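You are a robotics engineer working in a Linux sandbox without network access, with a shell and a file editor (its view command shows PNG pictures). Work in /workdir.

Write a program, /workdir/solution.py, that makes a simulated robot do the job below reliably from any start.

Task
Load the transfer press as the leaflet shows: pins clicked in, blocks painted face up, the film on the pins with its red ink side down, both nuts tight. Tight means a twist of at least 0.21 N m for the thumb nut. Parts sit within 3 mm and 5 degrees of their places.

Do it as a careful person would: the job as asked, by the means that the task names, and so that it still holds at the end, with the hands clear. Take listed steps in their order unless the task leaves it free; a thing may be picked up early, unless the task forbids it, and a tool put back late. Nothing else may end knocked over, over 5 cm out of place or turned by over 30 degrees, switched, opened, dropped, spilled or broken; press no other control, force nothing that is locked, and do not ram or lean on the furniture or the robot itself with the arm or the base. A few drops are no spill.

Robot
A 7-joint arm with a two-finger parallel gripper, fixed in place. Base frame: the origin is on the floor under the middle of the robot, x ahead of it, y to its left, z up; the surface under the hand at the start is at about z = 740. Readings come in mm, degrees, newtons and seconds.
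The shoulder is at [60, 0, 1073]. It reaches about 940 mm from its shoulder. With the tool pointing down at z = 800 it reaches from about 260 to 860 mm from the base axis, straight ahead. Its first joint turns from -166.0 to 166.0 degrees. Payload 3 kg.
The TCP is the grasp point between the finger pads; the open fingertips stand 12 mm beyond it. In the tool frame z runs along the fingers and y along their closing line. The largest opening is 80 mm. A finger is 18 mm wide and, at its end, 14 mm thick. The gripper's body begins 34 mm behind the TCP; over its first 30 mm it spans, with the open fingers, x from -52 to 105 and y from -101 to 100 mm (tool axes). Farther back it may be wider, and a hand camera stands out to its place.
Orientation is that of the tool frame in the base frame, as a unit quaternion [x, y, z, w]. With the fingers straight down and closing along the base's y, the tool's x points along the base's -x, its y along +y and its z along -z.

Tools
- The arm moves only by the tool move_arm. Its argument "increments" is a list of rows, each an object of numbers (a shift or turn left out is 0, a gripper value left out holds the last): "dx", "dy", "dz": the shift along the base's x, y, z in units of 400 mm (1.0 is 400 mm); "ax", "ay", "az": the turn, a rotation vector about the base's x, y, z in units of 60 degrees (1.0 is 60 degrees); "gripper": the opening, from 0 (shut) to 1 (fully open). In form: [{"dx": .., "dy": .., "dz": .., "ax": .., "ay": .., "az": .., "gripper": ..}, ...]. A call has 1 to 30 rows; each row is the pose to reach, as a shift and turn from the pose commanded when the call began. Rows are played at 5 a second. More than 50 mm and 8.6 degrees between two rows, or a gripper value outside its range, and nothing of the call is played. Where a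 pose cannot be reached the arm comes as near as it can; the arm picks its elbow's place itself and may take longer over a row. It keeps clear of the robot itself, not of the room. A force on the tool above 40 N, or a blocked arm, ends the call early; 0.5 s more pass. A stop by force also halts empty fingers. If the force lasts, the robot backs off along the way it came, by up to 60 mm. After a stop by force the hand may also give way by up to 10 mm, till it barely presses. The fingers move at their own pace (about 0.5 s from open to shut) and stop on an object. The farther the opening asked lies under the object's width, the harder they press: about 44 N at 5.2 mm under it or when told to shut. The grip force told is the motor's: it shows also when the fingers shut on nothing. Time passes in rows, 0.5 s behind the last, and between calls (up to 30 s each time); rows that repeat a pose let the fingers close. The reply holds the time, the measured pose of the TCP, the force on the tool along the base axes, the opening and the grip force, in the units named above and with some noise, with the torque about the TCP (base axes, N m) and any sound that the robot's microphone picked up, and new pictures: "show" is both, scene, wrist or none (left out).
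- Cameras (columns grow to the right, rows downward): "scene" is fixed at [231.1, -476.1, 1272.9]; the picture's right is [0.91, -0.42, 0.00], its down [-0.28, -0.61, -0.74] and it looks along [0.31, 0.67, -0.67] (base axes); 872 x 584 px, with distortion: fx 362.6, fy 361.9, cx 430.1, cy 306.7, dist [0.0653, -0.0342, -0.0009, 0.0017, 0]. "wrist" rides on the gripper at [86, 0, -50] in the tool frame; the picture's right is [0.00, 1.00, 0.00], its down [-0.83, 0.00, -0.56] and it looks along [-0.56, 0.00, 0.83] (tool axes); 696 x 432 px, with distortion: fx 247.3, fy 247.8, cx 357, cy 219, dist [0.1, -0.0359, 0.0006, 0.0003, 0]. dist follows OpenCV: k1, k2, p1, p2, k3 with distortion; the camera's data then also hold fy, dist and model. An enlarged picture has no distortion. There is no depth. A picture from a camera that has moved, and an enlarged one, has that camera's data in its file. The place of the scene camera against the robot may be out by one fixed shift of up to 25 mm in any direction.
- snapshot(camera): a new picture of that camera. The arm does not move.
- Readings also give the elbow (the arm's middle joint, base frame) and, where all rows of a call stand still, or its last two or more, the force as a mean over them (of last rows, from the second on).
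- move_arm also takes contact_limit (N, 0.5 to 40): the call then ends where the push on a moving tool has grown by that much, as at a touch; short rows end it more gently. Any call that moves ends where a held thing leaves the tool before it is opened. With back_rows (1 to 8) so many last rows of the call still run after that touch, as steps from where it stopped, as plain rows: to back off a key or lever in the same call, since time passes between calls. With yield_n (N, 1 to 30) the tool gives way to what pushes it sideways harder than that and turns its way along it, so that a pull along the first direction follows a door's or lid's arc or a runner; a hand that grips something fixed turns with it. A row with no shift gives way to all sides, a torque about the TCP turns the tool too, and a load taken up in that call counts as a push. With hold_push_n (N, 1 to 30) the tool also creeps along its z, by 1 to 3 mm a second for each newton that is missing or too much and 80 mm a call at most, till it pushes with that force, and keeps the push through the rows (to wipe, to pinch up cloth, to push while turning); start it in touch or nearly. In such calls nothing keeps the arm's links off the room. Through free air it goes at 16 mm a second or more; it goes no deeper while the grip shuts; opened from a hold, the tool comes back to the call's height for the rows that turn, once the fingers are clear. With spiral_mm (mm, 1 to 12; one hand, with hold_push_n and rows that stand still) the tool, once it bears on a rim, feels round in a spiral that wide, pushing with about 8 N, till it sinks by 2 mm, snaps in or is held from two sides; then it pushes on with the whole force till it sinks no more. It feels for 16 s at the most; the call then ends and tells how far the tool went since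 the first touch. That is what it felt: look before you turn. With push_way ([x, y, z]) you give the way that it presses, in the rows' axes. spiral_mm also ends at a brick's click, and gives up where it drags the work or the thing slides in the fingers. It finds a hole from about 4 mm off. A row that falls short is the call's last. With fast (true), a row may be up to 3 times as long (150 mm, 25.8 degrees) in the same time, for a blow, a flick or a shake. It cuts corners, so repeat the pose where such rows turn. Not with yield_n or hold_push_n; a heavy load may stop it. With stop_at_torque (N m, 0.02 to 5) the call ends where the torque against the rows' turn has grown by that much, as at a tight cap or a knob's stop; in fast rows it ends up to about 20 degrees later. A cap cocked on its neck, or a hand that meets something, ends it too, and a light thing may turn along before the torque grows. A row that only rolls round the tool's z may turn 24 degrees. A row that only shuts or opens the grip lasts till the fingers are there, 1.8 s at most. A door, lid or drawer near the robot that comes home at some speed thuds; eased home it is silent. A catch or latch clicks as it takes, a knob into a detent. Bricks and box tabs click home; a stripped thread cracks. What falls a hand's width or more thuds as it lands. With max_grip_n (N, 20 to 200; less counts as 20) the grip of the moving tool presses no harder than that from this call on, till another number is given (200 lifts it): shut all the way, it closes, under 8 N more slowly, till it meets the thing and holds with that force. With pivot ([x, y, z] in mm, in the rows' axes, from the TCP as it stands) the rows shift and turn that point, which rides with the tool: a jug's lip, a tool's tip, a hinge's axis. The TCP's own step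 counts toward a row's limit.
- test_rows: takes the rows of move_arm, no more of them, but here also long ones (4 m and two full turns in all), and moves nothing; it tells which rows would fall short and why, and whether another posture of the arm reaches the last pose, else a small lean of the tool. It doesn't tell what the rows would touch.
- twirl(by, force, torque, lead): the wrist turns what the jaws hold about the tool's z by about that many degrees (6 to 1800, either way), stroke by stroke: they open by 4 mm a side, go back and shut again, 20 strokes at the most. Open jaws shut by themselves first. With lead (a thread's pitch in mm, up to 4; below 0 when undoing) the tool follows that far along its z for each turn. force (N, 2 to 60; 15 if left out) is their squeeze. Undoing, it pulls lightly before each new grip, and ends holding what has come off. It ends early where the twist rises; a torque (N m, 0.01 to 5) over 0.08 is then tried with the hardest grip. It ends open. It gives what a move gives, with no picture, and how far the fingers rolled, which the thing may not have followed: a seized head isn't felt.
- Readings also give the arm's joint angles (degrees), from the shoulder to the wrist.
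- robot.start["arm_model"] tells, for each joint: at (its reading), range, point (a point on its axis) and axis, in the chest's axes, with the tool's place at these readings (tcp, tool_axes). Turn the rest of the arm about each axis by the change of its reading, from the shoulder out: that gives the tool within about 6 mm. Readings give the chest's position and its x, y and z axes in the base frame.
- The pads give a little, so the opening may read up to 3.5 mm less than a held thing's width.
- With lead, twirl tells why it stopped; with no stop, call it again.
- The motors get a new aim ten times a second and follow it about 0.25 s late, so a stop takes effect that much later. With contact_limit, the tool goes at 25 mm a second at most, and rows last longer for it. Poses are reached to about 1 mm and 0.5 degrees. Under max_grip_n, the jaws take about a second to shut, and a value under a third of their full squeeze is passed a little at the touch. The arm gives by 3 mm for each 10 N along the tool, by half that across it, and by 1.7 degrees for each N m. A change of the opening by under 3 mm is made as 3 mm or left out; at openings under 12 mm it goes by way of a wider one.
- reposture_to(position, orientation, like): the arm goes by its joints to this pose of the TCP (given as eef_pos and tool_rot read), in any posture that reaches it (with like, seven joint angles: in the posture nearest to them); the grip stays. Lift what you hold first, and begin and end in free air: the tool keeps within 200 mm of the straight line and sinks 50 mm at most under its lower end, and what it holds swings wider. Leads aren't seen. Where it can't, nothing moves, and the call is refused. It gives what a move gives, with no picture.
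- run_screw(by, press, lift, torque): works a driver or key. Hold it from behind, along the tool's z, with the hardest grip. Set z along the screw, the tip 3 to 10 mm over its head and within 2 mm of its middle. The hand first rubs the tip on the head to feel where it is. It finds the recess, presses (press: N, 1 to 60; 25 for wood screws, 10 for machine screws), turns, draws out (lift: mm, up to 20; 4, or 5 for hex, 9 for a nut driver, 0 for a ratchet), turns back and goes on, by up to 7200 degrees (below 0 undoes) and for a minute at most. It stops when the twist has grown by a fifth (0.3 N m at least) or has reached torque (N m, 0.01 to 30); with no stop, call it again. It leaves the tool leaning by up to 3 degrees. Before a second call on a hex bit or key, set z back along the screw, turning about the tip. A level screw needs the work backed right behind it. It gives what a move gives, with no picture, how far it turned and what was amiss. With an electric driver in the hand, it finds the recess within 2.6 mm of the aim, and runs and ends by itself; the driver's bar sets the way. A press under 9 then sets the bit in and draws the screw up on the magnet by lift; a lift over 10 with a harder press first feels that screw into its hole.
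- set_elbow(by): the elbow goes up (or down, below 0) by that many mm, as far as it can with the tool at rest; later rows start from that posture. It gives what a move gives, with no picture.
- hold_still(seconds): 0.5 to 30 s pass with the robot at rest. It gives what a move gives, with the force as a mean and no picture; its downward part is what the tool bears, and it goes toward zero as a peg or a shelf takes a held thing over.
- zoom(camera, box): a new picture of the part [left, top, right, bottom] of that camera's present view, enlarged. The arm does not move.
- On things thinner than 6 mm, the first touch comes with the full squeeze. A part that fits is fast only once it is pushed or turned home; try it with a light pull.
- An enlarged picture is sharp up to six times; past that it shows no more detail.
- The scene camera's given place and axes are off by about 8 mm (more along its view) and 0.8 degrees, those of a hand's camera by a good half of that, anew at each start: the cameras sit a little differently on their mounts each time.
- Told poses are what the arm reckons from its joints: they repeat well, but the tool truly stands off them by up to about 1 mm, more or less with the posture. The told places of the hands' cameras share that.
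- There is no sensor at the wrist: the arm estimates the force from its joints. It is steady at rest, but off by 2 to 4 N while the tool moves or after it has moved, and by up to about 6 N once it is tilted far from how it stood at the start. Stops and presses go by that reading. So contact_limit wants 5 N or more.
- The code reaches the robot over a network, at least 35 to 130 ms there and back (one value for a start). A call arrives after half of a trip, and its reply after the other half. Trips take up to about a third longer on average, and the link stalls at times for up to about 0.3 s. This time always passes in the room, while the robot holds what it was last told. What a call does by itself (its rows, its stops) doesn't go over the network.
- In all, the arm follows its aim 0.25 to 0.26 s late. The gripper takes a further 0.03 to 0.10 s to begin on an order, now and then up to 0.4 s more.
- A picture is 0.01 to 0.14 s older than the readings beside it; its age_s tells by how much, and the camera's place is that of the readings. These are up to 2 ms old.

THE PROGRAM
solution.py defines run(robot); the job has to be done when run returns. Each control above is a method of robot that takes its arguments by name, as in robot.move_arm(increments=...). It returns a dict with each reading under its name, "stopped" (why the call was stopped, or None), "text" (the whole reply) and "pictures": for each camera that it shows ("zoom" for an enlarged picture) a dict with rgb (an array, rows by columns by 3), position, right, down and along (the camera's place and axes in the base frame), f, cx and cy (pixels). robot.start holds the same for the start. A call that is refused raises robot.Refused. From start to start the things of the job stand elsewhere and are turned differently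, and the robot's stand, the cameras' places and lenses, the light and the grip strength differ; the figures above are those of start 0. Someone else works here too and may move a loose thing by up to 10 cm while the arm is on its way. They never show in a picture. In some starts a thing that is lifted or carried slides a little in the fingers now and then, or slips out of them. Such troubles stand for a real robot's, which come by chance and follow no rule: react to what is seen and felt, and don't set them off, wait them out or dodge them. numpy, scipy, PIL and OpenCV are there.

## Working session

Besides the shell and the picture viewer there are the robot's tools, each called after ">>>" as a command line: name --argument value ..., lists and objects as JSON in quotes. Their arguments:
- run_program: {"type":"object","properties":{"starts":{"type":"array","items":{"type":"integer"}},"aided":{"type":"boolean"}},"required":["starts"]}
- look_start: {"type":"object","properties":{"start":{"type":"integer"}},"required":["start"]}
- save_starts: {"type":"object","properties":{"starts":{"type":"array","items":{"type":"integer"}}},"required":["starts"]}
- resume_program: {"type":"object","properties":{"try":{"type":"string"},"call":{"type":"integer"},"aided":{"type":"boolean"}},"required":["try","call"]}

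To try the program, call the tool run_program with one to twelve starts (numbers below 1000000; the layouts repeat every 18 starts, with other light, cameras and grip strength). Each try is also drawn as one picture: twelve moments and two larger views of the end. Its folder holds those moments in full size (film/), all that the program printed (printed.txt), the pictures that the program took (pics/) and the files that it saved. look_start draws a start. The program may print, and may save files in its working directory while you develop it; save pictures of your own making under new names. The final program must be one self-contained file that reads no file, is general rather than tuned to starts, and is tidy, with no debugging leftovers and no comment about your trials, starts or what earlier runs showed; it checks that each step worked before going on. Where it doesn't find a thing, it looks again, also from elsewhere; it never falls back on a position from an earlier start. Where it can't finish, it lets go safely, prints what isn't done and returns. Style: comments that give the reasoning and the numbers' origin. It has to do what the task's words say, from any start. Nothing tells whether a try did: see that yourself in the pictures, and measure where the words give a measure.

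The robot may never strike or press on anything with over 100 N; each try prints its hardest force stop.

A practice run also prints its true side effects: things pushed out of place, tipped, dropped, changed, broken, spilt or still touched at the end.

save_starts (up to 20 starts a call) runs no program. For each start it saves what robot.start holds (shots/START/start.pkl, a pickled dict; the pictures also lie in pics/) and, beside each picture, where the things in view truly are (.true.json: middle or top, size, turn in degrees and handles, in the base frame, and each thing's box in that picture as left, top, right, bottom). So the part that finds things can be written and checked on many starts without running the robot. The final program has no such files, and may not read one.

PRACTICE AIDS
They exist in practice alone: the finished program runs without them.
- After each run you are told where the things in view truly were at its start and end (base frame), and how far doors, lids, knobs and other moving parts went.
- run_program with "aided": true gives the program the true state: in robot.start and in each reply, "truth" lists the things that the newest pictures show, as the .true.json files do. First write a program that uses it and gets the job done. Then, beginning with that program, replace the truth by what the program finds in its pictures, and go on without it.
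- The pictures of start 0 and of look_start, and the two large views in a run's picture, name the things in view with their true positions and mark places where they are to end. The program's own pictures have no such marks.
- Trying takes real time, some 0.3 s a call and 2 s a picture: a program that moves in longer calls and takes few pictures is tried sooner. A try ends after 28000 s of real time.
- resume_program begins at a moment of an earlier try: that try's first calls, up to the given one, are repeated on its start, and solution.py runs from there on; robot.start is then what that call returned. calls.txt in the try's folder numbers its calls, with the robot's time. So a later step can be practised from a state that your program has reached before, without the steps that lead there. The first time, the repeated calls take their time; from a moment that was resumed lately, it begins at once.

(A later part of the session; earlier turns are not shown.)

```bash
cd /workdir; cat src/30_models.py src/40_arm.py
```

```text
# ---------------------------------------------------------------------------------------------
# The things of the job, as measured in enlarged pictures. The press frame has its origin on the
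# bench under the middle of the press, x along it to the right, y towards the leaflet, z up.
# ---------------------------------------------------------------------------------------------

BENCH_Z = 740.0
BED = 40.0                                   # top of the press
POCKET_X = {"white block": -66.0, "yellow block": 0.0, "blue block": 66.0}     # the order in the leaflet's step 3
POCKET_Y = -11.0
PIN_HOLES = [(-50.0, 44.0), (50.0, 44.0)]
STUDS = [(-119.0, -11.0), (119.0, -11.0)]
STUD_TOP = 98.5


def make_press():
    solids = [box((-135, 135), (-59, 59), (0, BED))]
    edges = [rectangle((-135, 135), (-59, 59), BED, 5)]
    for x in POCKET_X.values():
        outer_x, outer_y = (x - 26.2, x + 26.2), (POCKET_Y - 38.7, POCKET_Y + 38.7)
        # The rim's outer top edge, and the foot of the chamfer inside it.
        edges += [rectangle(outer_x, outer_y, 46.2, 4),
                  rectangle((x - 23.3, x + 23.3), (POCKET_Y - 35.9, POCKET_Y + 35.9), 44.3, 4)]
        for s in (-1, 1):
            solids += [box((x + s * 24.5, x + s * 26.2), outer_y, (BED, 46.2)),
                       box(outer_x, (POCKET_Y + s * 37, POCKET_Y + s * 38.7), (BED, 46.2))]
    edges += [ring(4.3, BED, 20, *hole) for hole in PIN_HOLES]
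    edges += [ring(2.95, STUD_TOP, 16, *stud) for stud in STUDS]
    solids += [rod(3.95, (BED, STUD_TOP - 1.5), *stud) for stud in STUDS]
    return Shape(solids, edges, [rod(3.9, (46, STUD_TOP - 3), *stud) for stud in STUDS], 2.5)


PRESS = make_press()

# The leaflet leans back at 58 degrees right behind the press; the wall is behind that.
ROOM = Solids([(shift(0, 72, 4) @ turn(X, 58) @ shift(0, 155, -20), (212, 157, 20), False),
               box((-210, 210), (72, 266), (0, 5)),
               box((-400, 1500), (-215, 254), (-40, 0)),
               box((-1500, 1500), (265, 400), (-700, 1500))])

# A pin's z runs from the thick peg to the thin one; its origin is the middle of the body.
PIN = Shape([rod(7, (-9, 9)), rod(4, (-18.7, -9)), rod(3, (9, 17.7)), rod(2.75, (-20, -9)), rod(1.8, (9, 19))],
            [ring(7, -9, 32), ring(7, 9, 32), ring(2.75, -20, 14), ring(1.8, 19, 10)],
            [rod(7, (-9, 9)), rod(4, (-18, -9)), rod(3, (9, 17))], 0.8)
# The others have their origin in the middle of their height. The nut's boss is towards -z.
COLLAR = Shape([rod(12, (-5, 5))], [ring(r, z, n) for z in (-4.8, 4.8) for r, n in ((11.9, 48), (4.5, 24))],
               [rod(12, (-4, 4))])
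NUT = Shape([rod(15.6, (-3.2, 8)), rod(9, (-8, -3.2))],
            [ring(15.6, 8, 56), ring(15.6, -3.2, 56), ring(9, -8, 28), ring(4.25, 8, 24), ring(4.25, -8, 24)],
            [rod(16, (-2, 6))])
BLOCK = Shape([box((-22.4, 22.4), (-34.9, 34.9), (-9, 9))], [cage((-22.4, 22.4), (-34.9, 34.9), (-8.5, 9), 2.5)])
PLATEN = Shape([box((-134, 134), (-41, 41), (-21, -3.5)), box((-34.5, 34.5), (-10, 10), (-3.5, 21))],
               [rectangle((-134, 134), (-40.8, 40.8), -3.5, 5), cage((-34.5, 34.5), (-10, 10), (-3.5, 19), 3),
                ring(4.7, -3.5, 24, -119), ring(4.7, -3.5, 24, 119)])
BOARD = Shape([box((-80, 80), (-60, 60), (-8, 8))], [rectangle((-80, 80), (-60, 60), 8, 4)])
HOLDER = Shape([box((-106, 106), (-35, 35), (-16, -6)), box((-106, 106), (-7, 7), (-6, 16))],
               [rectangle((-106, 106), (-35, 35), -6, 4), rectangle((-106, 106), (-7, 7), 16, 4)])
# The film lies in its x-y plane with the holes towards +y and the red side towards -z.
FILM_HOLE_Y = 60.0
FILM = Shape([box((-100, 100), (-73, 73), (-1, 1))],
             [edges for z in (-1, 1) for edges in (
                 rectangle((-100.2, 100.2), (-73, 73), z, 6), rectangle((-98, 98), (-70.6, -35), z, 3),
                 rectangle((-92, 92), (-32.7, 43), z, 6))])


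# ---------------------------------------------------------------------------------------------
# The hand, in the tool frame (outlined from the fixed camera), and its camera.
# ---------------------------------------------------------------------------------------------

MOUNT = pose(np.array([[0, -0.8267, -0.5626], [1, 0, 0], [0, -0.5626, 0.8267]]), (86.2, 0, -50.7))
MOUNT[:3, :3] = Rotation.from_matrix(MOUNT[:3, :3]).as_matrix()
DOWN = pose(np.diag([-1.0, 1, -1]))          # fingers down, the camera on the side of -x
TIP = 12.8                                   # how far the fingertips stand beyond the TCP
PALM = Solids([box((-22, 22), (-103, 103), (-60, -34)), box((-30, 30), (-104, 104), (-132, -60)),
               box((-52, -30), (-18, 18), (-87, -47)),
               (MOUNT @ shift(0, 0, -13), (15, 13, 13), False), box((30, 85), (-6, 6), (-103, -68)),
               rod(46, (-215, -112)), box((-42, 42), (-92, 0), (-160, -118))])


def fingers(opening):
    """Each finger is a pad 14 mm thick and a shank that stands out to 26 mm."""
    inner = opening / 2
    return Solids(part for s in (-1, 1) for part in (
        box((-9, 9), (s * inner, s * (inner + 14)), (-10, TIP)),
        box((-10, 10), (s * (inner + 4), s * (inner + 20)), (-20, -10)),
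        box((-11, 11), (s * (inner + 8), s * (inner + 27)), (-37, -20))))


# ---------------------------------------------------------------------------------------------
# The arm.
# ---------------------------------------------------------------------------------------------

class Trouble(Exception):
    """A step did not go as it should; it may be tried again."""


class Kinematics:
    """The arm's joints, for telling beforehand what it reaches and where its wrist will be."""

    # The robot's own column and the plate that it stands on (base frame).
    BODY = Solids([rod(95, (BENCH_Z, 1130), 60), box((-190, 180), (-130, 225), (690, BENCH_Z))])

    def __init__(self, start):
        model = start["arm_model"]
        chest = np.array(start["chest position"])
        self.at, self.range = np.array(model["at"]), np.array(model["range"])
        self.points, self.axes = np.array(model["point"]) + chest, unit(model["axis"])
        self.tool = pose(np.array(model["tool_axes"]).T, model["tcp"] + chest)

    def forward(self, joints):
        """The tool's pose, and a point on each joint's axis with that axis."""
        t, points, axes = np.eye(4), np.empty((7, 3)), np.empty((7, 3))
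        for i, change in enumerate(np.radians(joints - self.at)):
            points[i], axes[i] = t[:3, :3] @ self.points[i] + t[:3, 3], t[:3, :3] @ self.axes[i]
            rot = cv2.Rodrigues(change * self.axes[i])[0]
            t = t @ pose(rot, self.points[i] - rot @ self.points[i])
        return t @ self.tool, points, axes

    def solve(self, target, joints):
        """Damped least squares from the given joints, 6 degrees inside the limits; or None."""
        low, high = self.range[:, 0] + 6, self.range[:, 1] - 6
        joints = np.clip(joints, low, high)
        for k in range(40):
            tool, points, axes = self.forward(joints)
            # 300 mm weigh as much as one radian.
            miss = np.r_[(target[:3, 3] - tool[:3, 3]) / 300,
                         Rotation.from_matrix(target[:3, :3] @ tool[:3, :3].T).as_rotvec()]
            if np.abs(miss).max() < 2e-3 and k > 2:
                return joints
            slopes = np.vstack([np.cross(axes, tool[:3, 3] - points).T / 300, axes.T])
            miss *= min(1, 0.5 / np.linalg.norm(miss))
            # The spare freedom keeps the elbow up and the joints off their limits.
            wish = np.clip(low + 20 - joints, 0, None) - np.clip(joints - high + 20, 0, None)
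            wish[2] -= 0.5 * joints[2]
            wish = np.radians(wish) * 0.3 * (k < 20)
            for _ in range(2):
                move = wish + slopes.T @ np.linalg.solve(slopes @ slopes.T + 1e-3 * np.eye(6), miss - slopes @ wish)
                stuck = ((joints <= low) & (move < 0)) | ((joints >= high) & (move > 0))
                if not stuck.any():
                    break
                slopes, wish = slopes * ~stuck, wish * ~stuck
            joints = np.clip(joints + np.degrees(move), low, high)
        return None

    def may_reach(self, target):
        """A quick test: the last joint's housing, 210 mm behind the TCP, is within 800 mm."""
        return np.linalg.norm(target[:3, 3] - 210 * target[:3, 2] - self.points[0]) < 800

    def swivel(self, target):
        return heading(target[:3, 3] - 210 * target[:3, 2] - self.points[0])

    def roll(self, target):
        """About where the last joint stands at a pose; it grows as the hand turns clockwise."""
        roll = self.swivel(target) - heading((swing(target[:3, 2], -Z) @ target)[:3, 0]) + 180
        middle = self.range[6].mean()
        return (roll - middle + 180) % 360 - 180 + middle

    def natural(self, target):
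        """Joints for a pose in the plain elbow-up posture; or None."""
        if not self.may_reach(target):
            return None
        return self.solve(target, np.array([self.swivel(target), 15, 0, 110, 0, 55, self.roll(target)]))

    def links(self, joints):
        """The wrist's housing and the forearm."""
        _, points, axes = self.forward(joints)
        forearm = unit(points[3] - points[4])
        return Solids([(shift(*points[4]) @ swing(Z, axes[5]), (55, 55, 85), True),
                       (shift(*points[4] + 190 * forearm) @ swing(Z, forearm), (75, 75, 150), True)])

    def ease(self, joints):
        """Degrees from the nearest joint limit."""
        return min((joints - self.range[:, 0]).min(), (self.range[:, 1] - joints).min())


class Arm:
    """Moves and pictures. Rows are laid out from the measured pose, so errors never add up."""

    def __init__(self, robot):
        self.robot = robot
        self.kinematics = Kinematics(robot.start)
        self.correction = np.eye(4)
        self.note(robot.start)

    def note(self, reply):
        self.tool = pose(Rotation.from_quat(reply["tool_rot"]).as_matrix(), reply["eef_pos"])
        self.joints = np.array(reply["joint angles"])
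        self.width, self.force = reply["width"], np.array(reply["force"])
        return reply

    def rows(self, poses, opening=None):
        rows = []
        for t in poses:
            spin = Rotation.from_matrix(t[:3, :3] @ self.tool[:3, :3].T).as_rotvec(degrees=True)
            values = np.r_[(t[:3, 3] - self.tool[:3, 3]) / 400, spin / 60]
            rows.append(dict(zip(("dx", "dy", "dz", "ax", "ay", "az"), values.tolist())))
            if opening is not None:
                rows[-1]["gripper"] = float(np.clip(opening / 80, 0, 1))
        return rows

    def follow(self, waypoints, mm=40, degrees=7.5, opening=None, **options):
        """Go through the waypoints in rows of at most that size. Returns the last reply."""
        poses = cut([self.tool, *waypoints], mm, degrees)
        while poses:
            # A call holds 30 rows, and its turn has to stay under half a circle.
            count = min(30, int(170 / degrees))
            poses[:1] = cut([self.tool, poses[0]], 48, 8.3)
            part, poses = poses[:count], poses[count:]
            reply = self.note(self.robot.move_arm(increments=self.rows(part, opening), **options))
            if reply["stopped"]:
                break
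        return reply

    def go(self, waypoints, **options):
        """A move through free air: any stop, or falling short, is trouble."""
        reply = self.follow(waypoints, **options)
        # Rows count from the commanded pose, which after a push lies deeper than the hand was.
        if not reply["stopped"] and 3 < distance(self.tool, waypoints[-1]) < 20:
            reply = self.follow(waypoints[-1:], mm=10)
        miss = untwist(inv(self.tool) @ waypoints[-1])
        if reply["stopped"] or np.linalg.norm(miss[:3]) > 5 or np.linalg.norm(miss[3:]) > 3:
            raise Trouble(f"a move ended early ({reply['stopped'] or 'out of reach'})")

    def push(self, force, rows=6, **options):
        """Bear straight down with that force for so many rows."""
        return self.note(self.robot.move_arm(increments=self.rows([self.tool] * rows), hold_push_n=force,
                                             push_way=[0, 0, -1], **options))

    def relieve(self):
        """Stop bearing down, or the hand would jump ahead when the fingers open."""
        for _ in range(3):
            if self.force[2] < 3.5:
                break
            # The arm gives by about 0.4 mm for each newton.
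            self.follow([shift(z=0.35 * self.force[2]) @ self.tool] * 2, mm=5)

    def settle(self, target):
        """Come to a pose more exactly than the 1 mm and 0.5 degrees of a single move."""
        for _ in range(4):
            miss = untwist(inv(self.tool) @ target)
            if np.linalg.norm(miss[:3]) < 0.3 and np.linalg.norm(miss[3:]) < 0.15:
                break
            self.go([target, target], mm=15, degrees=4)

    def spin(self, by, point):
        """Turn the hand clockwise, as seen from above, about the plumb line through a point."""
        count = int(np.ceil(abs(by) / 8))
        rows = [dict(az=-by * (i + 1) / count / 60) for i in range(count)]
        return self.note(self.robot.move_arm(increments=rows, pivot=[*(point - self.tool[:3, 3])[:2].tolist(), 0]))

    def grip(self, opening, **options):
        return self.note(self.robot.move_arm(increments=self.rows([self.tool] * 2, opening), **options))

    def view(self, picture):
        tool = View(picture).told @ inv(MOUNT)
        view = View(picture, self.correction, (fingers(self.width + 1) + fingers(self.width - 1)).moved(tool))
        view.tool = tool
        return view

    def snapshot(self):
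        return self.view(self.robot.snapshot(camera="wrist")["pictures"]["wrist"])

    def zoom(self, points):
        """An enlarged picture that takes in the given points, as far as the camera sees them."""
        # A picture is older than the readings, so the arm has to have come to rest.
        self.note(self.robot.hold_still(seconds=0.5))
        lens = View(self.robot.start["pictures"]["wrist"])
        lens.camera = self.tool @ MOUNT @ self.correction
        uv = np.clip(lens.project(points), 0, lens.size)
        # Pictures are sharp up to six times.
        half = np.maximum((uv.max(0) - uv.min(0)) / 2, lens.size / 12)
        middle = np.clip((uv.max(0) + uv.min(0)) / 2, half, lens.size - half)
        reply = self.robot.zoom(camera="wrist", box=[int(v) for v in (*middle - half, *middle + half)])
        return self.view(reply["pictures"]["zoom"])
```

```bash
cd /workdir; cat src/50_bench.py src/55_parts.py src/60_cell.py
```

```text
# ---------------------------------------------------------------------------------------------
# Finding the press, which gives the frame for everything else.
# ---------------------------------------------------------------------------------------------

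def patch(at, x, y=None, z=0.0):
    """Points round the rim of a rectangle +-x, +-y in the frame `at`."""
    y = x if y is None else y
    return apply(at, [(i * x, j * y, z) for i in (-1, 0, 1) for j in (-1, 0, 1)])


def levelled(at):
    """The pose stood square on the bench."""
    return shift(*at[:2, 3], BENCH_Z) @ turn(Z, heading(at[:3, 0]))


def spot_press(view):
    """The press's rough pose from one wide picture, with its support; the best green patch wins."""
    frame, mm = shift(400, 0, BENCH_Z + BED), 4
    image, valid, _ = view.plan(frame, (700, 1000), mm)
    red, green, blue = np.moveaxis(image + 8, 2, 0)
    # The press is the only green thing on the bench, but the leaflet has pictures of it.
    share = cv2.blur((valid & (green > 1.02 * red) & (green > 1.02 * blue)).astype(np.float32), (25, 25))
    best = (np.eye(4), 0.0)
    for _ in range(6):
        _, most, _, (u, v) = cv2.minMaxLoc(share)
        if most < 0.3:
            break
        cv2.circle(share, (u, v), 22, 0, -1)
        place = frame @ shift(u * mm - 700, v * mm - 1000, -BED)
        # Its front faces the robot, give or take a quarter turn.
        facing = heading(place[:3, 3]) - 90
        guesses = [place @ turn(Z, facing + a) for a in range(-90, 90, 3)]
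        for _, guess in search([view], PRESS, guesses, 100, 2.0, keep=2):
            best = max(best, fit([view], PRESS, guess, (5, 5, 5, 0, 0, 2), 3), key=lambda f: f[1])
    return best


def calibrate(views, press, correction):
    """Fit the press's pose and the camera's seat on the hand to several pictures at once."""
    def model(x):
        return press @ twist(x[:6]), [view.told @ correction @ twist(x[6:]) for view in views]

    # The camera's told place is off by some 5 mm and 0.5 degrees.
    x, _ = adjust(views, PRESS, model, (5, 5, 0, 0, 0, 1, 5, 5, 5, 0.5, 0.5, 0.5), 1.0)
    return press @ twist(x[:6]), correction @ twist(x[6:])


def sight_press(view, press, reach):
    """The press's pose as this one picture has it, with its support."""
    guesses = [press @ turn(Z, a) @ shift(z=z) for a in (-1, -0.5, 0, 0.5, 1) for z in range(-16, 17, 4)]
    return max((fit([view], PRESS, guess, (5, 5, 5, 0.5, 0.5, 1), 1.5)
                for _, guess in search([view], PRESS, guesses, reach, 0.7)), key=lambda f: f[1])


def seat_from_sightings(views, sightings, press):
    """A first seat of the camera: the one that brings the single sightings together."""
    corners = patch(np.eye(4), 100, 40, BED)

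    def misses(x):
        return np.concatenate([(apply(view.told @ twist(x[6:]) @ inv(view.camera) @ seen, corners)
                                - apply(press @ twist(x[:6]), corners)).ravel() for view, seen in zip(views, sightings)]
                              + [x / (10, 10, 0.03, 0.03, 0.03, 5, 5, 5, 5, 0.5, 0.5, 0.5)])

    x = least_squares(misses, np.zeros(12), loss="soft_l1").x
    return press @ shift(*x[:2]) @ turn(Z, x[5]), twist(x[6:])


# ---------------------------------------------------------------------------------------------
# Finding the loose parts.
# ---------------------------------------------------------------------------------------------

def lowest(solids):
    return (solids.poses[:, 2, 3] - solids.extent(np.tile(Z, (len(solids.round), 1, 1)))[:, 0]).min()


def lay(shape, at, floor):
    """The pose raised or lowered until the thing just touches the height `floor`."""
    return shift(z=floor - lowest(shape.solids.moved(at))) @ at


def tilt(at):
    return angle_between(at[:3, 2], Z)


def rests(shape, *ways):
    """Poses of a thing on a floor at z = 0; each way is a tilt and the headings to try."""
    return shape, [lay(shape, turn(Z, yaw) @ turn(Y, tip), 0) for tip, yaws in ways for yaw in yaws]


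SMALL = (PIN, COLLAR, NUT)
# The ways that things lie, the usual ones first. Discs also stand on their rim or lean on a neighbour.
RESTS = [rests(COLLAR, (0, [0])), rests(NUT, (0, [0]), (180, [0])), rests(PIN, (90, range(0, 360, 5))),
         rests(NUT, (35, range(0, 360, 15))), rests(COLLAR, (90, range(0, 180, 6))),
         rests(NUT, (90, range(0, 360, 8)), (145, range(0, 360, 15))), rests(COLLAR, (35, range(0, 360, 20))),
         *(rests(shape, (0, range(0, 180, 2))) for shape in (BLOCK, PLATEN, BOARD, HOLDER))]


def floor_at(solids, point):
    """The height of the highest broad and level top under a point; 0 beyond the bench."""
    local = np.einsum("sji,sj->si", solids.poses[:, :3, :3], point - solids.poses[:, :3, 3])
    halves = solids.halves[:, :2]
    under = (np.abs(local[:, :2]) < halves).all(1) & (halves.min(1) > 20) & (solids.poses[:, 2, 2] > 0.999)
    return round((solids.poses[under, 2, 3] + solids.halves[under, 2]).max(initial=0), 1)


def fits_in(shape, at, known):
    """Whether a thing could lie there: on a floor, and not inside anything else."""
    solids = shape.solids.moved(at)
    return abs(lowest(solids) - floor_at(known, at[:3, 3])) < 3 and solids.gaps(known).min() > -3.5


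def come_to_rest(views, shape, at, blockers, reach):
    """Fit a thing that touches a floor. Within 12 degrees of lying square, it does lie square."""
    floor = lowest(shape.solids.moved(at))
    if abs(tilt(at) - 90 * round(tilt(at) / 90)) > 12:
        at = lay(shape, fit(views, shape, at, (3, 3, 0.5, 10, 10, 10), reach, blockers)[0], floor)
    square = 90 * round(tilt(at) / 90)
    if abs(tilt(at) - square) > 12:
        return fit(views, shape, at, (3, 3, 0.7, 5, 5, 5), reach / 2, blockers)
    axis = (turn(Z, heading(at[:3, 2])) @ turn(Y, square))[:3, 2]
    at = lay(shape, pose((swing(at[:3, 2], axis) @ at)[:3, :3], at[:3, 3]), floor)
    return fit(views, shape, at, (3, 3, 0.3, 0, 0, 5), reach, blockers)


def verdict(views, shape, at, known):
    """The support of a pose in several views. They disagree by up to 1 mm, so each may shift it a little."""
    shares = [len(visible_edges(view, shape, at, known)) + 1 for view in views]
    return np.average([fit([view], shape, at, (0.6, 0.6, 0, 0, 0, 1), 1.2, known)[1] for view in views], weights=shares)


def polish(views, shape, at, known):
    """The best pose, with its support, close to a rough one."""
    mm, step = (0.3, 1.5) if shape in SMALL else (0.7, 0.5)
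    found = []
    # A pin's pegs differ by 2 mm in thickness only, so it is tried both ways round.
    for flip in (0, 180) if shape is PIN else (0,):
        guesses = [about(at[:3, 3], turn(Z, flip + step * k)) @ at for k in range(-3, 4)]
        rest, score = come_to_rest(views, shape, search(views, shape, guesses, 8 * mm, mm, 1)[0][1], known, 2.5 * mm)
        found.append((rest, verdict(views, shape, rest, known) if len(views) > 1 else score))
    return max(found, key=lambda f: f[1])


Sighting = collections.namedtuple("Sighting", "support shape at")


def identify(views, place, reach, shapes, known):
    """The best Sighting of one of the shapes within `reach` of a place on a floor."""
    best = Sighting(0, None, None)
    for shape, ways in RESTS:
        if shape in shapes and best.support < 0.8:
            # A thing that lies beside a higher floor may seem to be on it, and the other way round.
            floors = {floor_at(known, p) for p in patch(shift(*place), 10)} if shape in SMALL else {BENCH_Z}
            rough = [found for floor in floors if BENCH_Z - 1 < floor < BENCH_Z + 85 for found in search(
                views, shape, [shift(*place[:2], floor) @ way for way in ways], reach,
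                0.5 if shape in SMALL else 1.2, min(len(ways), 4))]
            for _, at in sorted(rough, key=lambda f: -f[0])[:4]:
                at, score = polish(views, shape, at, known)
                if score > best.support and fits_in(shape, at, known):
                    best = Sighting(score, shape, at)
                if best.support > 0.8:
                    break
    return best


def best_views(views, points, known, count):
    """The views that show most of the points, and show them largest."""
    shares = [(view.sees(points) & ~known.hide(points, view.eye)).mean() for view in views]
    order = np.argsort([-share ** 2 * view.scale(points[0]) for share, view in zip(shares, views)])
    return [views[i] for i in order[:count] if shares[i] > 0.3]


def lumps(views, frame, half, floors, known):
    """Places in a patch where edges crowd that no known thing accounts for, the densest first."""
    found = []
    # At 1.3 mm to the pixel, this disc just takes in a nut.
    disc = cv2.getStructuringElement(cv2.MORPH_ELLIPSE, (29, 29)).astype(np.float32)
    for floor in floors:
        edges = seen = 0
        for view in views:
            image, valid, grid = view.plan(shift(z=floor + 8 - frame[2, 3]) @ frame, half, 1.3)
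            valid &= view.bare(grid, floor, known)
            # Squared, since stains and soft shadows have many faint edges.
            edges, seen = edges + np.square(edge_maps(image, valid)), seen + valid
        seen = cv2.filter2D(seen.astype(np.float32), -1, disc) + 0.3 * disc.sum()
        edges = np.array([np.maximum(cv2.filter2D(e, -1, disc), 0) / seen for e in edges])
        # Edges that run at right angles to one another count most: a mere line has none.
        density = (np.sqrt(edges * np.roll(edges, DIRECTIONS // 2, 0)) + edges / 2).mean(0)
        for v, u in np.argwhere((density == cv2.dilate(density, disc.astype(np.uint8))) & (density > 0.012)):
            around = np.s_[max(0, v - 9):v + 10, max(0, u - 9):u + 10]
            weight = np.maximum(density[around] - density[v, u] / 2, 0)
            found.append((density[v, u], np.average(grid[around].reshape(-1, 3), 0, weight.ravel())))
    return [place for _, place in sorted(found, key=lambda f: -f[0])]


def find_large(views, shape, tiles, reach, known, tries):
    """Sightings of a large thing on the bench within `reach` of the tiles' middles, the best first."""
    ways = next(ways for kind, ways in RESTS if kind is shape)
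    rough = []
    for tile in tiles:
        seeing = best_views(views, patch(shift(*tile), reach / 2, z=18), Solids(), 3)
        if seeing:
            rough += search(seeing, shape, [shift(*tile) @ way for way in ways], reach, 2.0, 4, 25, known)
    chosen = []
    for _, at in sorted(rough, key=lambda f: -f[0]):
        if len(chosen) < tries and fits_in(shape, at, known) and all(distance(at, other) > 6 for other in chosen):
            chosen.append(at)
    found = []
    for at in chosen:
        # Far-apart views disagree by a mm or two, so each one judges for itself.
        fits = [polish([view], shape, at, known) for view in best_views(views, apply(at, shape.edges[:, :3]), known, 2)]
        if fits:
            found.append(Sighting(np.mean([f[1] for f in fits]), shape, max(fits, key=lambda f: f[1])[0]))
    return sorted(found, key=lambda f: -f.support)


def blueness(view, block):
    """The colour of a block's top: above 0 for blue, far below for yellow, and white between."""
    red, _, blue = np.median(view.colours(patch(block, 14, 24, 9)), 0) + 5
    return np.log(blue / red)


# ---------------------------------------------------------------------------------------------
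# The robot at the bench: what stands where, and getting about without touching it.
# ---------------------------------------------------------------------------------------------

def hand_down(yaw, lean=0.0, roll=0.0):
    """A tool pose whose camera looks along `yaw`. Leaning raises the camera's side."""
    return turn(Z, yaw) @ turn(Y, lean) @ turn(X, roll) @ DOWN


# The arm lags and cuts corners by some mm at speed, so it crosses the bench with this much room.
ROOMY = 14
# Loose parts may have been moved since they were seen; none but the film is taller than this.
CLUTTER = Solids([box((-400, 400), (-215, 254), (0, 42))])

Held = collections.namedtuple("Held", "name shape hold")      # `hold` is its pose in the tool frame


class Cell:
    def __init__(self, robot):
        self.robot, self.arm = robot, Arm(robot)
        self.press = self.bench = None       # the press is loose; the bench's frame is where it first stood
        self.things = {}                     # name: (shape, pose)
        self.held = None

    def covers(self, without=()):
        return Solids(solid for name, (shape, at) in self.things.items() if name not in without
                      for solid in shape.solids.moved(at))

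    def obstacles(self, without=()):
        return PRESS.solids.moved(self.press) + ROOM.moved(self.bench) + self.covers(without)

    def posture(self, tool, obstacles, joints=None):
        """Joints for a tool pose at which wrist and forearm touch nothing; or None."""
        kinematics = self.arm.kinematics
        joints = kinematics.natural(tool) if joints is None else kinematics.solve(tool, joints)
        if joints is None or (kinematics.links(joints).gaps(obstacles + kinematics.BODY).min() < 5
                              or PALM.moved(tool).gaps(kinematics.BODY).min() < 20):
            return None
        return joints

    def body(self, opening):
        """The hand with what it holds, in the tool frame."""
        held = self.held.shape.solids.moved(self.held.hold) if self.held else Solids()
        return PALM + fingers(opening) + held

    def way_out(self, tool, body, obstacles):
        """The nearest pose, straight from `tool`, above which the way up is free; or None."""
        # The hand may stay as close to things as it is, but come no closer.
        least = min(3, self.clearance([tool], body, obstacles) - 0.5)
        ways = [-tool[:3, 2]] + [turn(Z, a)[:3, 0] for a in range(0, 360, 45)]
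        for step in [np.zeros(3)] + [length * way for length in (25, 50, 90) for way in ways]:
            out = shift(*step) @ tool
            if (self.clearance([tool, out, shift(z=150) @ out], body, obstacles) > least
                    and (not step.any() or self.posture(out, obstacles) is not None)):
                return out
        return None

    def travel(self, target, opening=None):
        """Go to a pose, getting out from under things first and in under them last."""
        arm, obstacles = self.arm, self.obstacles()
        bodies = self.body(arm.width), self.body(arm.width if opening is None else opening)
        first, last = (self.way_out(t, body, obstacles) for t, body in zip((arm.tool, target), bodies))
        if last is None or self.posture(target, obstacles) is None:
            raise Trouble("a pose is out of reach")
        if first is not None and distance(first, arm.tool) > 1:
            arm.go([first], mm=10)
        self.cross(last, opening, bodies[0] + bodies[1], obstacles)
        if distance(last, target) > 1:
            arm.go([target], mm=10)

    def cross(self, target, opening, body, obstacles):
        """Up, across and down by the lowest way that is clear, so that nothing has far to fall."""
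        arm, goal = self.arm, self.posture(target, obstacles)
        # The hand turns as it would if all joints ran evenly, which is the way that they allow.
        count = max(steps_between(arm.tool, target, 30, 7), int(np.abs(goal - arm.joints).max() / 8))
        parts = np.arange(1, count + 1) / count
        turns = [arm.kinematics.forward(arm.joints + p * (goal - arm.joints))[0] for p in parts[:-1]] + [target]
        start, end = arm.tool[:3, 3], target[:3, 3]
        for height in [None, *np.arange(max(start[2], end[2]), 1200, 15)]:
            a, b = (start, end) if height is None else (np.r_[start[:2], height], np.r_[end[:2], height])
            across = [pose(t[:3, :3], a + p * (b - a)) for t, p in zip([arm.tool] + turns, np.r_[0, parts])]
            if distance(arm.tool, target) > 60 and self.clearance(across, body, CLUTTER.moved(self.bench)) < 3:
                continue
            if self.clearance(across, body, obstacles) > ROOMY and self.reaches(across + [target], obstacles):
                if distance(arm.tool, across[0]) > 1:
                    arm.go(across[:1], mm=20)
                arm.go(across[1:], opening=opening)
                return arm.go([target], mm=20) if distance(target, across[-1]) > 1 else None
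        # No straight way: rise, and let the joints find one.
        dbg("REPOSTURE", rel(self, arm.tool), arm.joints, rel(self, target), goal)
        height = max(start[2], end[2], 1100)
        arm.go([pose(arm.tool[:3, :3], np.r_[start[:2], height])], opening=opening)
        self.reposture(pose(target[:3, :3], np.r_[end[:2], height]), goal)
        return arm.go([target, target])

    @staticmethod
    def clearance(way, body, obstacles):
        return min(body.moved(t).gaps(obstacles).min() for t in way[:1] + cut(way, 12, 6))

    def reaches(self, way, obstacles):
        joints = self.arm.joints
        for t in cut([self.arm.tool] + way, 40, 15):
            joints = self.posture(t, obstacles, joints)
            if joints is None:
                return False
        return True

    def reposture(self, target, like):
        try:
            self.arm.note(self.robot.reposture_to(
                position=target[:3, 3].tolist(), like=like.tolist(),
                orientation=Rotation.from_matrix(target[:3, :3]).as_quat().tolist()))
        except self.robot.Refused as refusal:
            raise Trouble(f"the arm cannot change its posture ({refusal})")

    def lookout(self, point, away, yaw, slant=0.0):
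        """A reachable pose whose camera is `away` from a point and sees it `slant` off plumb.

        The camera looks along `yaw` if it can, else as near to that as it can."""
        obstacles = self.obstacles()
        hand = PALM + fingers(80)
        choices = itertools.product((0, 40, 80, 140), range(-180, 180, 20), (0, 15, 30, 45))
        for back, off, more in sorted(choices, key=lambda c: c[0] + abs(c[1]) / 2 + 3 * c[2]):
            # At a lean of 34 degrees the camera looks straight down; less spares the reach.
            tool = hand_down(yaw + off, 20 - slant - more)
            eye = point + (away + back) * (turn(Z, yaw + off) @ turn(Y, -slant - more))[:3, 2]
            tool[:3, 3] = eye - tool[:3, :3] @ MOUNT[:3, 3]
            if (slant + more <= 50 and self.arm.kinematics.may_reach(tool)
                    and hand.moved(tool).gaps(obstacles).min() > 20 and self.posture(tool, obstacles) is not None):
                return tool
        raise Trouble("there is no place to look from")

    def look(self, at, half, away, yaw, slant=0.0):
        """An enlarged picture of the patch +-half round the pose `at`."""
        self.travel(self.lookout(at[:3, 3], away, yaw, slant))
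        return self.arm.zoom(patch(at, *half))

    @property
    def facing(self):
        return heading(self.bench[:3, 1])

    def find_press(self):
        arm, start = self.arm, self.robot.start["pictures"]
        self.press, score = spot_press(arm.view(start["wrist"]))
        if score < 0.7:
            self.press, score = max((self.press, score), spot_press(View(start["scene"])), key=lambda f: f[1])
        # Failing that, look round from high above everything.
        for yaw in (45, 0, 90, -45, -90):
            if score > 0.6:
                break
            arm.go([shift(z=1150 - arm.tool[2, 3]) @ arm.tool])
            above = turn(Z, yaw) @ shift(480, 0, 1150) @ DOWN
            self.reposture(above, arm.kinematics.natural(above))
            self.press, score = spot_press(arm.snapshot())
        if score <= 0.6:
            raise Trouble("the press is nowhere in sight")
        self.press[2, 3] = BENCH_Z
        self.bench = self.press
        # Until the bench has been looked over, all beside the press counts as tall as the film.
        self.things["unseen"] = (Shape([box((side * 130, side * 420), (-220, 200), (0, 160)) for side in (-1, 1)]), self.press)
        views, sightings = [], []
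        # Views from several sides tell the camera's seat from the press's place; those from over
        # its two ends tell its heading from a roll of the camera.
        for x, yaw, slant in ((0, 0, 0), (70, 70, 20), (70, 0, 35), (-70, 0, 0), (-70, -70, 20), (0, -140, 0)):
            self.travel(self.lookout(apply(self.press, (x, 0, BED + 15)), 270, self.facing + yaw, slant))
            view = arm.zoom(patch(self.press, 150, 75, BED + 15))
            seen, score = sight_press(view, self.press, 15 if views else 60)
            if score > 0.6:
                if not views:
                    self.press = self.bench = levelled(seen)
                views.append(view)
                sightings.append(seen)
        if len(views) < 3:
            raise Trouble("the press could not be made out from close by")
        self.press, arm.correction = calibrate(views, *seat_from_sightings(views, sightings, self.press))
        self.bench = self.press
        dbg("calibrated", untwist(self.press), untwist(arm.correction), [support([v], PRESS, self.press) for v in views])
        dbg("  per view", np.array([untwist(inv(self.press @ shift(z=BED)) @ fit([v], PRESS, self.press, (1, 1, 1, .1, .1, .1), .5)[0] @ shift(z=BED))[:3] for v in views]).ravel())
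```

```bash
cd /workdir; cat src/65_finder.py src/70_grips.py
```

```text
# ---------------------------------------------------------------------------------------------
# Looking the bench over.
# ---------------------------------------------------------------------------------------------

PARTS = {"first pin": PIN, "second pin": PIN, "white block": BLOCK, "yellow block": BLOCK, "blue block": BLOCK,
         "film": FILM, "platen": PLATEN, "first collar": COLLAR, "second collar": COLLAR,
         "first nut": NUT, "second nut": NUT}
# Patches that cover the bench round the press: middle, half sizes, and a heading of the camera
# that keeps the hand off the wall and the leaflet.
ZONES = [(-265, -115, 145, 110, 0), (-305, 135, 100, 130, 90), (-10, -135, 150, 90, 0),
         (230, -120, 150, 105, 0), (305, 90, 110, 170, 60)]
BENCH_MIDDLE, BENCH_HALF = (0, 20), (400, 235)
SURE, LIKELY = 0.78, 0.55                    # support of a thing seen beyond doubt, and of one seen well enough


class Lost(Trouble):
    """A part is not where it was seen, or no longer in the hand."""


def credible(sighting):
    """A shiny pin mirrors the bench, so that much of its outline fades."""
    return sighting.support > (0.45 if sighting.shape is PIN else LIKELY)


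def corners(shape, at, margin):
    points = apply(at, shape.edges[:, :3])
    return np.vstack([points + margin * way for way in (X, -X, Y, -Y, Z, -Z)])


class Finder(Cell):
    def __init__(self, robot):
        super().__init__(robot)
        self.placed = set()
        self.hues = {}                       # the blueness of each block

    def overview(self, *offsets):
        return [self.look(self.bench @ shift(x, y, 8), half, 310, self.facing + yaw + offset)
                for x, y, *half, yaw in ZONES for offset in offsets]

    def survey(self):
        """Find everything on the bench; what two views of each zone leave out is sought from more sides."""
        views, tried = [], []
        for offsets in ((0, 60), (-60,), (150,)):
            views += self.overview(*offsets)
            self.find_furniture(views)
            if "film" in self.things:
                self.find_blocks(views)
                self.find_small(views, self.bench @ shift(*BENCH_MIDDLE), BENCH_HALF, tried)
            if all(name in self.things for name in PARTS):
                return
        if "unseen" in self.things:
            raise Trouble("the film is nowhere in sight")

    def sight_large(self, views, shape, count=1):
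        known = self.obstacles(without=["unseen"])
        tiles = [apply(self.bench, (x, y, 0)) for x in (-300, -100, 100, 300) for y in (-120, 20, 160)]
        found = []
        for sighting in find_large(views, shape, tiles, 100, known, count + 2):
            if sighting.support > LIKELY and fits_in(shape, sighting.at, known):
                found.append(sighting.at)
                known += shape.solids.moved(sighting.at)
        return found

    def find_furniture(self, views):
        for name, shape in (("platen", PLATEN), ("board", BOARD), ("holder", HOLDER)):
            for at in [] if name in self.things else self.sight_large(views, shape)[:1]:
                self.things[name] = (shape, at)
        if "holder" in self.things and "film" not in self.things:
            self.find_film()

    def find_film(self):
        """The film stands in the holder's slot, holes down. From above, the holder's ends are unclear."""
        holder = self.things["holder"][1]
        if holder[:3, 1] @ self.bench[:3, 1] < 0:
            holder = holder @ turn(Z, 180)
        upright = shift(z=67) @ turn(X, -90)
        known = self.obstacles(without=["unseen", "holder", "film"])
        for slant, yaw in ((45, 0), (35, 30), (35, -30)):
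            self.travel(self.lookout(apply(holder, (0, 0, 60)), 270, heading(holder[:3, 1]) + yaw, slant))
            view = self.arm.zoom(np.vstack([patch(holder @ upright, 135, 85), patch(holder, 135, 40)]))
            guesses = [holder @ shift(x) @ upright for x in range(-32, 33, 8)]
            film, score = best_fit([view], FILM, guesses, (5, 5, 0.5, 3, 3, 2), 5, known + HOLDER.solids.moved(holder))
            dbg("film", score, rel(self, film)); keep(view, [(FILM, film)])
            if score > LIKELY:
                red, green, _ = np.median(view.colours(patch(film @ shift(y=-53), 90, 15)), 0)
                along = (inv(holder) @ film)[0, 3]
                guesses = [holder @ shift(along + x) for x in (-6, 0, 6)]
                holder, score = best_fit([view], HOLDER, guesses, (3, 2, 0, 0, 0, 1), 3, known + FILM.solids.moved(film))
                dbg("holder", score, rel(self, holder), red, green)
                self.things.update(film=(FILM, film if red > green else film @ turn(Y, 180)), holder=(HOLDER, holder))
                self.things.pop("unseen", None)
                return

    def find_blocks(self, views):
        """At first the three blocks are told apart by their order in colour, later by the colours noted."""
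        missing = [name for name, shape in PARTS.items() if shape is BLOCK and name not in self.things]
        found = self.sight_large(views, BLOCK, len(missing))[:3] if missing else []
        hues = [np.mean([blueness(view, at) for view in best_views(views, patch(at, 14, 24, 9), Solids(), 2)]) for at in found]
        dbg("hues", hues)
        if not self.hues and len(found) == 3:
            self.hues = dict(zip(("yellow block", "white block", "blue block"), sorted(hues)))
        for at, hue in zip(found, hues) if self.hues else ():
            name = min(self.hues, key=lambda name: abs(self.hues[name] - hue))
            if name not in self.placed:
                self.things[name] = (BLOCK, at)

    def find_small(self, views, frame, half, tried):
        """Find the pins, collars and nuts that are missing, in a patch of the views. `tried` gathers
        the places that have had a closer look."""
        def missing():
            return {PARTS[name] for name in PARTS if name not in self.things} & set(SMALL)

        def fresh(place):
            return all(np.linalg.norm(place - other) > 12 for other in tried)

        grid = apply(frame, [(x, y, 0) for x in range(-half[0], half[0], 20) for y in range(-half[1], half[1], 20)])
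        # First what is plain to see; with that masked out, what needs a closer look; then on top of other things.
        for closer, highest in ((False, 16), (True, 16), (True, 85)):
            known, shapes, hints = self.obstacles(), missing() - (set() if closer else {PIN}), []
            floors = {floor for p in grid for floor in [floor_at(known, p)] if 0 <= floor - BENCH_Z <= highest}
            floors = floors if highest > 16 else {min(floors, default=BENCH_Z), max(floors, default=BENCH_Z)}
            for place in filter(fresh, lumps(views, frame, half, floors, known)[:8] if shapes else ()):
                seeing = best_views(views, patch(shift(*place), 15), known, 1)
                hints += [(identify(seeing, place, 15, shapes, known), place)] if seeing else []
            for seen, place in sorted(hints, key=lambda hint: -hint[0].support):
                dbg("lump", apply(inv(self.bench), place), seen.support, seen.shape and sname(seen.shape))
                if seen.support < SURE:
                    if not (closer and missing() and fresh(place)):
                        continue
                    tried.append(place)
                    seen = self.inspect(seen.at[:3, 3] if seen.support > 0.45 else place, 15, missing(), self.obstacles())
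                if seen.shape in missing() and credible(seen) and fits_in(*seen[1:], self.obstacles()):
                    self.things[next(name for name in PARTS if PARTS[name] is seen.shape and name not in self.things)] = seen[1:]
                    tried.append(seen.at[:3, 3])

    def inspect(self, place, reach, shapes, known):
        """Look at a place from close by, and from more sides while it is not clear what lies there."""
        size = max(np.ptp(shape.edges[:, :3]) for shape in shapes) / 2 + reach + 8
        views, seen = [], Sighting(0, None, None)
        for yaw, slant in ((0, 0), (100, 25), (-100, 25)):
            try:
                views.append(self.look(shift(*place), (size, size), 100 + 1.2 * size, self.facing + yaw, slant))
            except Trouble:
                continue
            seen = identify(views, place, reach, shapes, known)
            dbg("inspect", len(views), seen.support, seen.shape and (sname(seen.shape), rel(self, seen.at)))
            keep(views[-1], [seen[1:]] if seen.shape else [])
            # A pin's shadow has the pin's outline; only a second view shows which of them is raised.
            if seen.support > SURE or len(views) > 1 and not 0.35 < seen.support < 0.65:
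                break
        return seen

    def locate(self, name, last):
        """Search for a part that has gone: round its last place, then all over the bench."""
        shape, tried = PARTS[name], []
        self.things.pop(name, None)
        frame = pose(self.bench[:3, :3], (*last[:2, 3], BENCH_Z))
        for attempt in range(3):
            if attempt:
                frame, half = self.bench @ shift(*BENCH_MIDDLE), BENCH_HALF
                views = self.overview(*((0, 60), (-60, 150))[attempt - 1]) + [self.look(self.press @ shift(z=BED), (150, 90), 280, self.facing)]
            else:
                half = (130, 130)
                views = [self.look(frame, half, 310, self.facing + yaw) for yaw in (0, 80)]
            if shape in SMALL:
                self.find_small(views, frame, half, tried)
            elif shape is BLOCK:
                self.find_blocks(views)
            else:
                self.find_furniture(views)
            if name in self.things:
                return
        raise Trouble(f"the {name} is nowhere in sight")

    def examine(self, name):
        """A part's pose from a fresh, close look."""
        if name not in self.things:
            self.locate(name, self.bench)
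        for _ in range(3):
            shape, at = self.things.pop(name)
            if shape is FILM:
                self.things["film"] = (shape, at)
                self.find_film()
                return self.things["film"][1]
            self.things["unseen"] = (shape, at)
            seen = self.inspect(at[:3, 3], 12, {shape}, self.obstacles(without=["unseen"]))
            del self.things["unseen"]
            if credible(seen):
                self.things[name] = seen[1:]
                return seen.at
            self.locate(name, at)
        raise Trouble(f"the {name} cannot be made out")

    def confirm(self, name):
        """A part's pose as seen from the hand that hovers over it."""
        shape, at = self.things[name]
        view, known = self.arm.zoom(corners(shape, at, 6)), self.obstacles(without=[name])
        guesses = [shift(x, y) @ at for x, y in ((0, 0), (1.5, 0), (-1.5, 0), (0, 1.5), (0, -1.5))]
        seen, score = best_fit([view], shape, guesses, (1.5, 1.5, 0.3, 0, 0, 2), 1.5, known)
        dbg("confirm", name, score, untwist(seen @ inv(at))[5], (seen - at)[:3, 3]); keep(view, [(shape, seen)])
        if score < 0.35:
            raise Lost(f"the {name} is no longer where it was")
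        return seen


# ---------------------------------------------------------------------------------------------
# Ways to take hold of each part. Each has a cost, which says how far it is from the plain way.
# ---------------------------------------------------------------------------------------------

# `hold` is the part's pose in the tool frame once the fingers have shut on its `width`. A `rough`
# grip shifts or turns the part as it shuts, so it only serves to get it out of a tight place.
Grip = collections.namedtuple("Grip", "cost tool hold opening width rough")

# Beyond -30 degrees the camera, and beyond 45 the hand's back, would meet the bench.
LEANS = (0, 10, -10, 17, -17, 24, -24, 30, -30, 38, 45)
# A pin has to turn by 90 degrees. Taken at these leans it goes in at -20 to -28, where the palm
# clears the studs; for that the pin has to lie on something, or the palm meets the bench.
PIN_LEANS = (70, 66, 62)


def level_grips(at, point, width, yaws, slides, tips, leans=LEANS, cost=0.0, aside=0.0, rough=False):
    """Grips at a point with the closing line level and the fingertips no lower than `tips`."""
    for yaw, lean in itertools.product(yaws, leans):
        hand, (ahead, across, _) = hand_down(yaw, lean)[:3, :3], turn(Z, yaw)[:3, :3].T
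        height = max(point[2], tips + TIP * np.cos(np.radians(lean)) + 9 * abs(np.sin(np.radians(lean))))
        for slide in slides:
            tool = pose(hand, np.r_[point[:2], height] + slide * ahead)
            for price, spare in ((0, 11), (4, 6.5)):
                yield Grip(cost + abs(lean) / 3 + abs(slide - slides[0]) + price, shift(*aside * across) @ tool,
                           inv(tool) @ at, min(80, width + spare + 2 * abs(aside)), width, rough)


def squared(at):
    """A round part's pose with its y level, so that only its heading and tilt are left."""
    return shift(*at[:3, 3]) @ turn(Z, heading(at[:3, 2])) @ turn(Y, tilt(at))


def disc_grips(shape, at):
    """Grips across a collar or a nut; only one that lies flat can be taken from any side."""
    centre, width = at[:3, 3], 2 * shape.solids.halves[0, 0]
    tips = lowest(shape.solids.moved(at)) + 1.5
    if 10 < tilt(at) < 170:
        yaws = heading(at[:3, 2]) + np.array([0, 180])
        for rise in (0, 5):
            yield from level_grips(squared(at), centre, width, yaws, (0, 4, -4), tips + rise, cost=rise)
    else:
        for yaw in range(0, 360, 10):
            turned = shift(*centre) @ turn(Z, yaw) @ turn(Y, 180 * round(tilt(at) / 180))
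            yield from level_grips(turned, centre, width, [yaw], (0, 4, -4), tips)


def pin_grips(at):
    centre, along, tips = at[:3, 3], heading(at[:3, 2]), at[2, 3] - 5.5
    yield from level_grips(squared(at), centre, 14, (along, along + 180), (0, 4, -4), tips)
    # Held towards its thin end, so that the fingertips stay above the press as it goes in.
    yield from level_grips(squared(at), centre, 14, [along], (11,), tips, PIN_LEANS)


def film_grips(at):
    """Grips on the faces of the film's red tab, coming in askew: the wrist cannot bend far
    enough to offer it to the press from straight ahead."""
    for side, slant in itertools.product((1, -1), range(-75, 76, 15)):
        hand = shift(80 * np.sin(np.radians(slant)), -63) @ turn(Z, slant) @ pose(np.c_[side * X, -side * Z, Y])
        yield Grip(abs(abs(slant) - 30) / 5, at @ hand, inv(hand), 22, 2, False)


def grips_for(shape, at):
    """The grips that leave a part as it lies until the fingers have shut."""
    along = heading(at[:3, 0])
    if shape is FILM:
        return list(film_grips(at))
    if shape is PLATEN:
        # Along its 69 mm handle; off the middle only where the reach is short.
        return list(level_grips(at, apply(at, (0, 0, 11)), 20, (along, along + 180), (0, 8, -8, 16, -16, 24, -24), at[2, 3]))
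    if shape is BLOCK:
        # The fingertips stay at least 8 mm up its side, to end above the pocket's rim.
        return [grip for width, yaw in ((69.8, along), (44.8, along + 90)) for rise in (0, 3) for grip in level_grips(
            at, at[:3, 3], width, (yaw, yaw + 180), (0, 5, -5, 10, -10), at[2, 3] - 1 + rise, LEANS[:7], 2 * rise)]
    return list(pin_grips(at) if shape is PIN else disc_grips(shape, at))


def rough_grips(shape, at):
    """Grips on a small part from any side: the pads turn it square or hold it by friction. Where
    the palm has no room over it, the hand stands aside and one finger sweeps it to the other."""
    solids, centre = shape.solids.moved(at), at[:3, 3]
    for skew in range(0, 360, 9):
        yaw = heading(at[:3, 2]) + skew
        across = turn(Z, yaw)[:3, 1]
        width = 2 * max(np.abs((solids.poses[:, :3, 3] - centre) @ across)
                        + solids.extent(np.tile(across, (len(solids.round), 1, 1)))[:, 0])
        off_square = min(abs((skew + 90) % 180 - 90), abs(skew % 180 - 90) + 10)
        for aside in (0, 8, -8, 16, -16, 24, -24):
            if width + 2 * abs(aside) < 74:
                yield from level_grips(squared(at), centre, width, [yaw], (0, 4, -4), lowest(solids) + 1.5,
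                                       cost=8 + off_square / 2 + abs(aside) / 2, aside=aside, rough=True)
```

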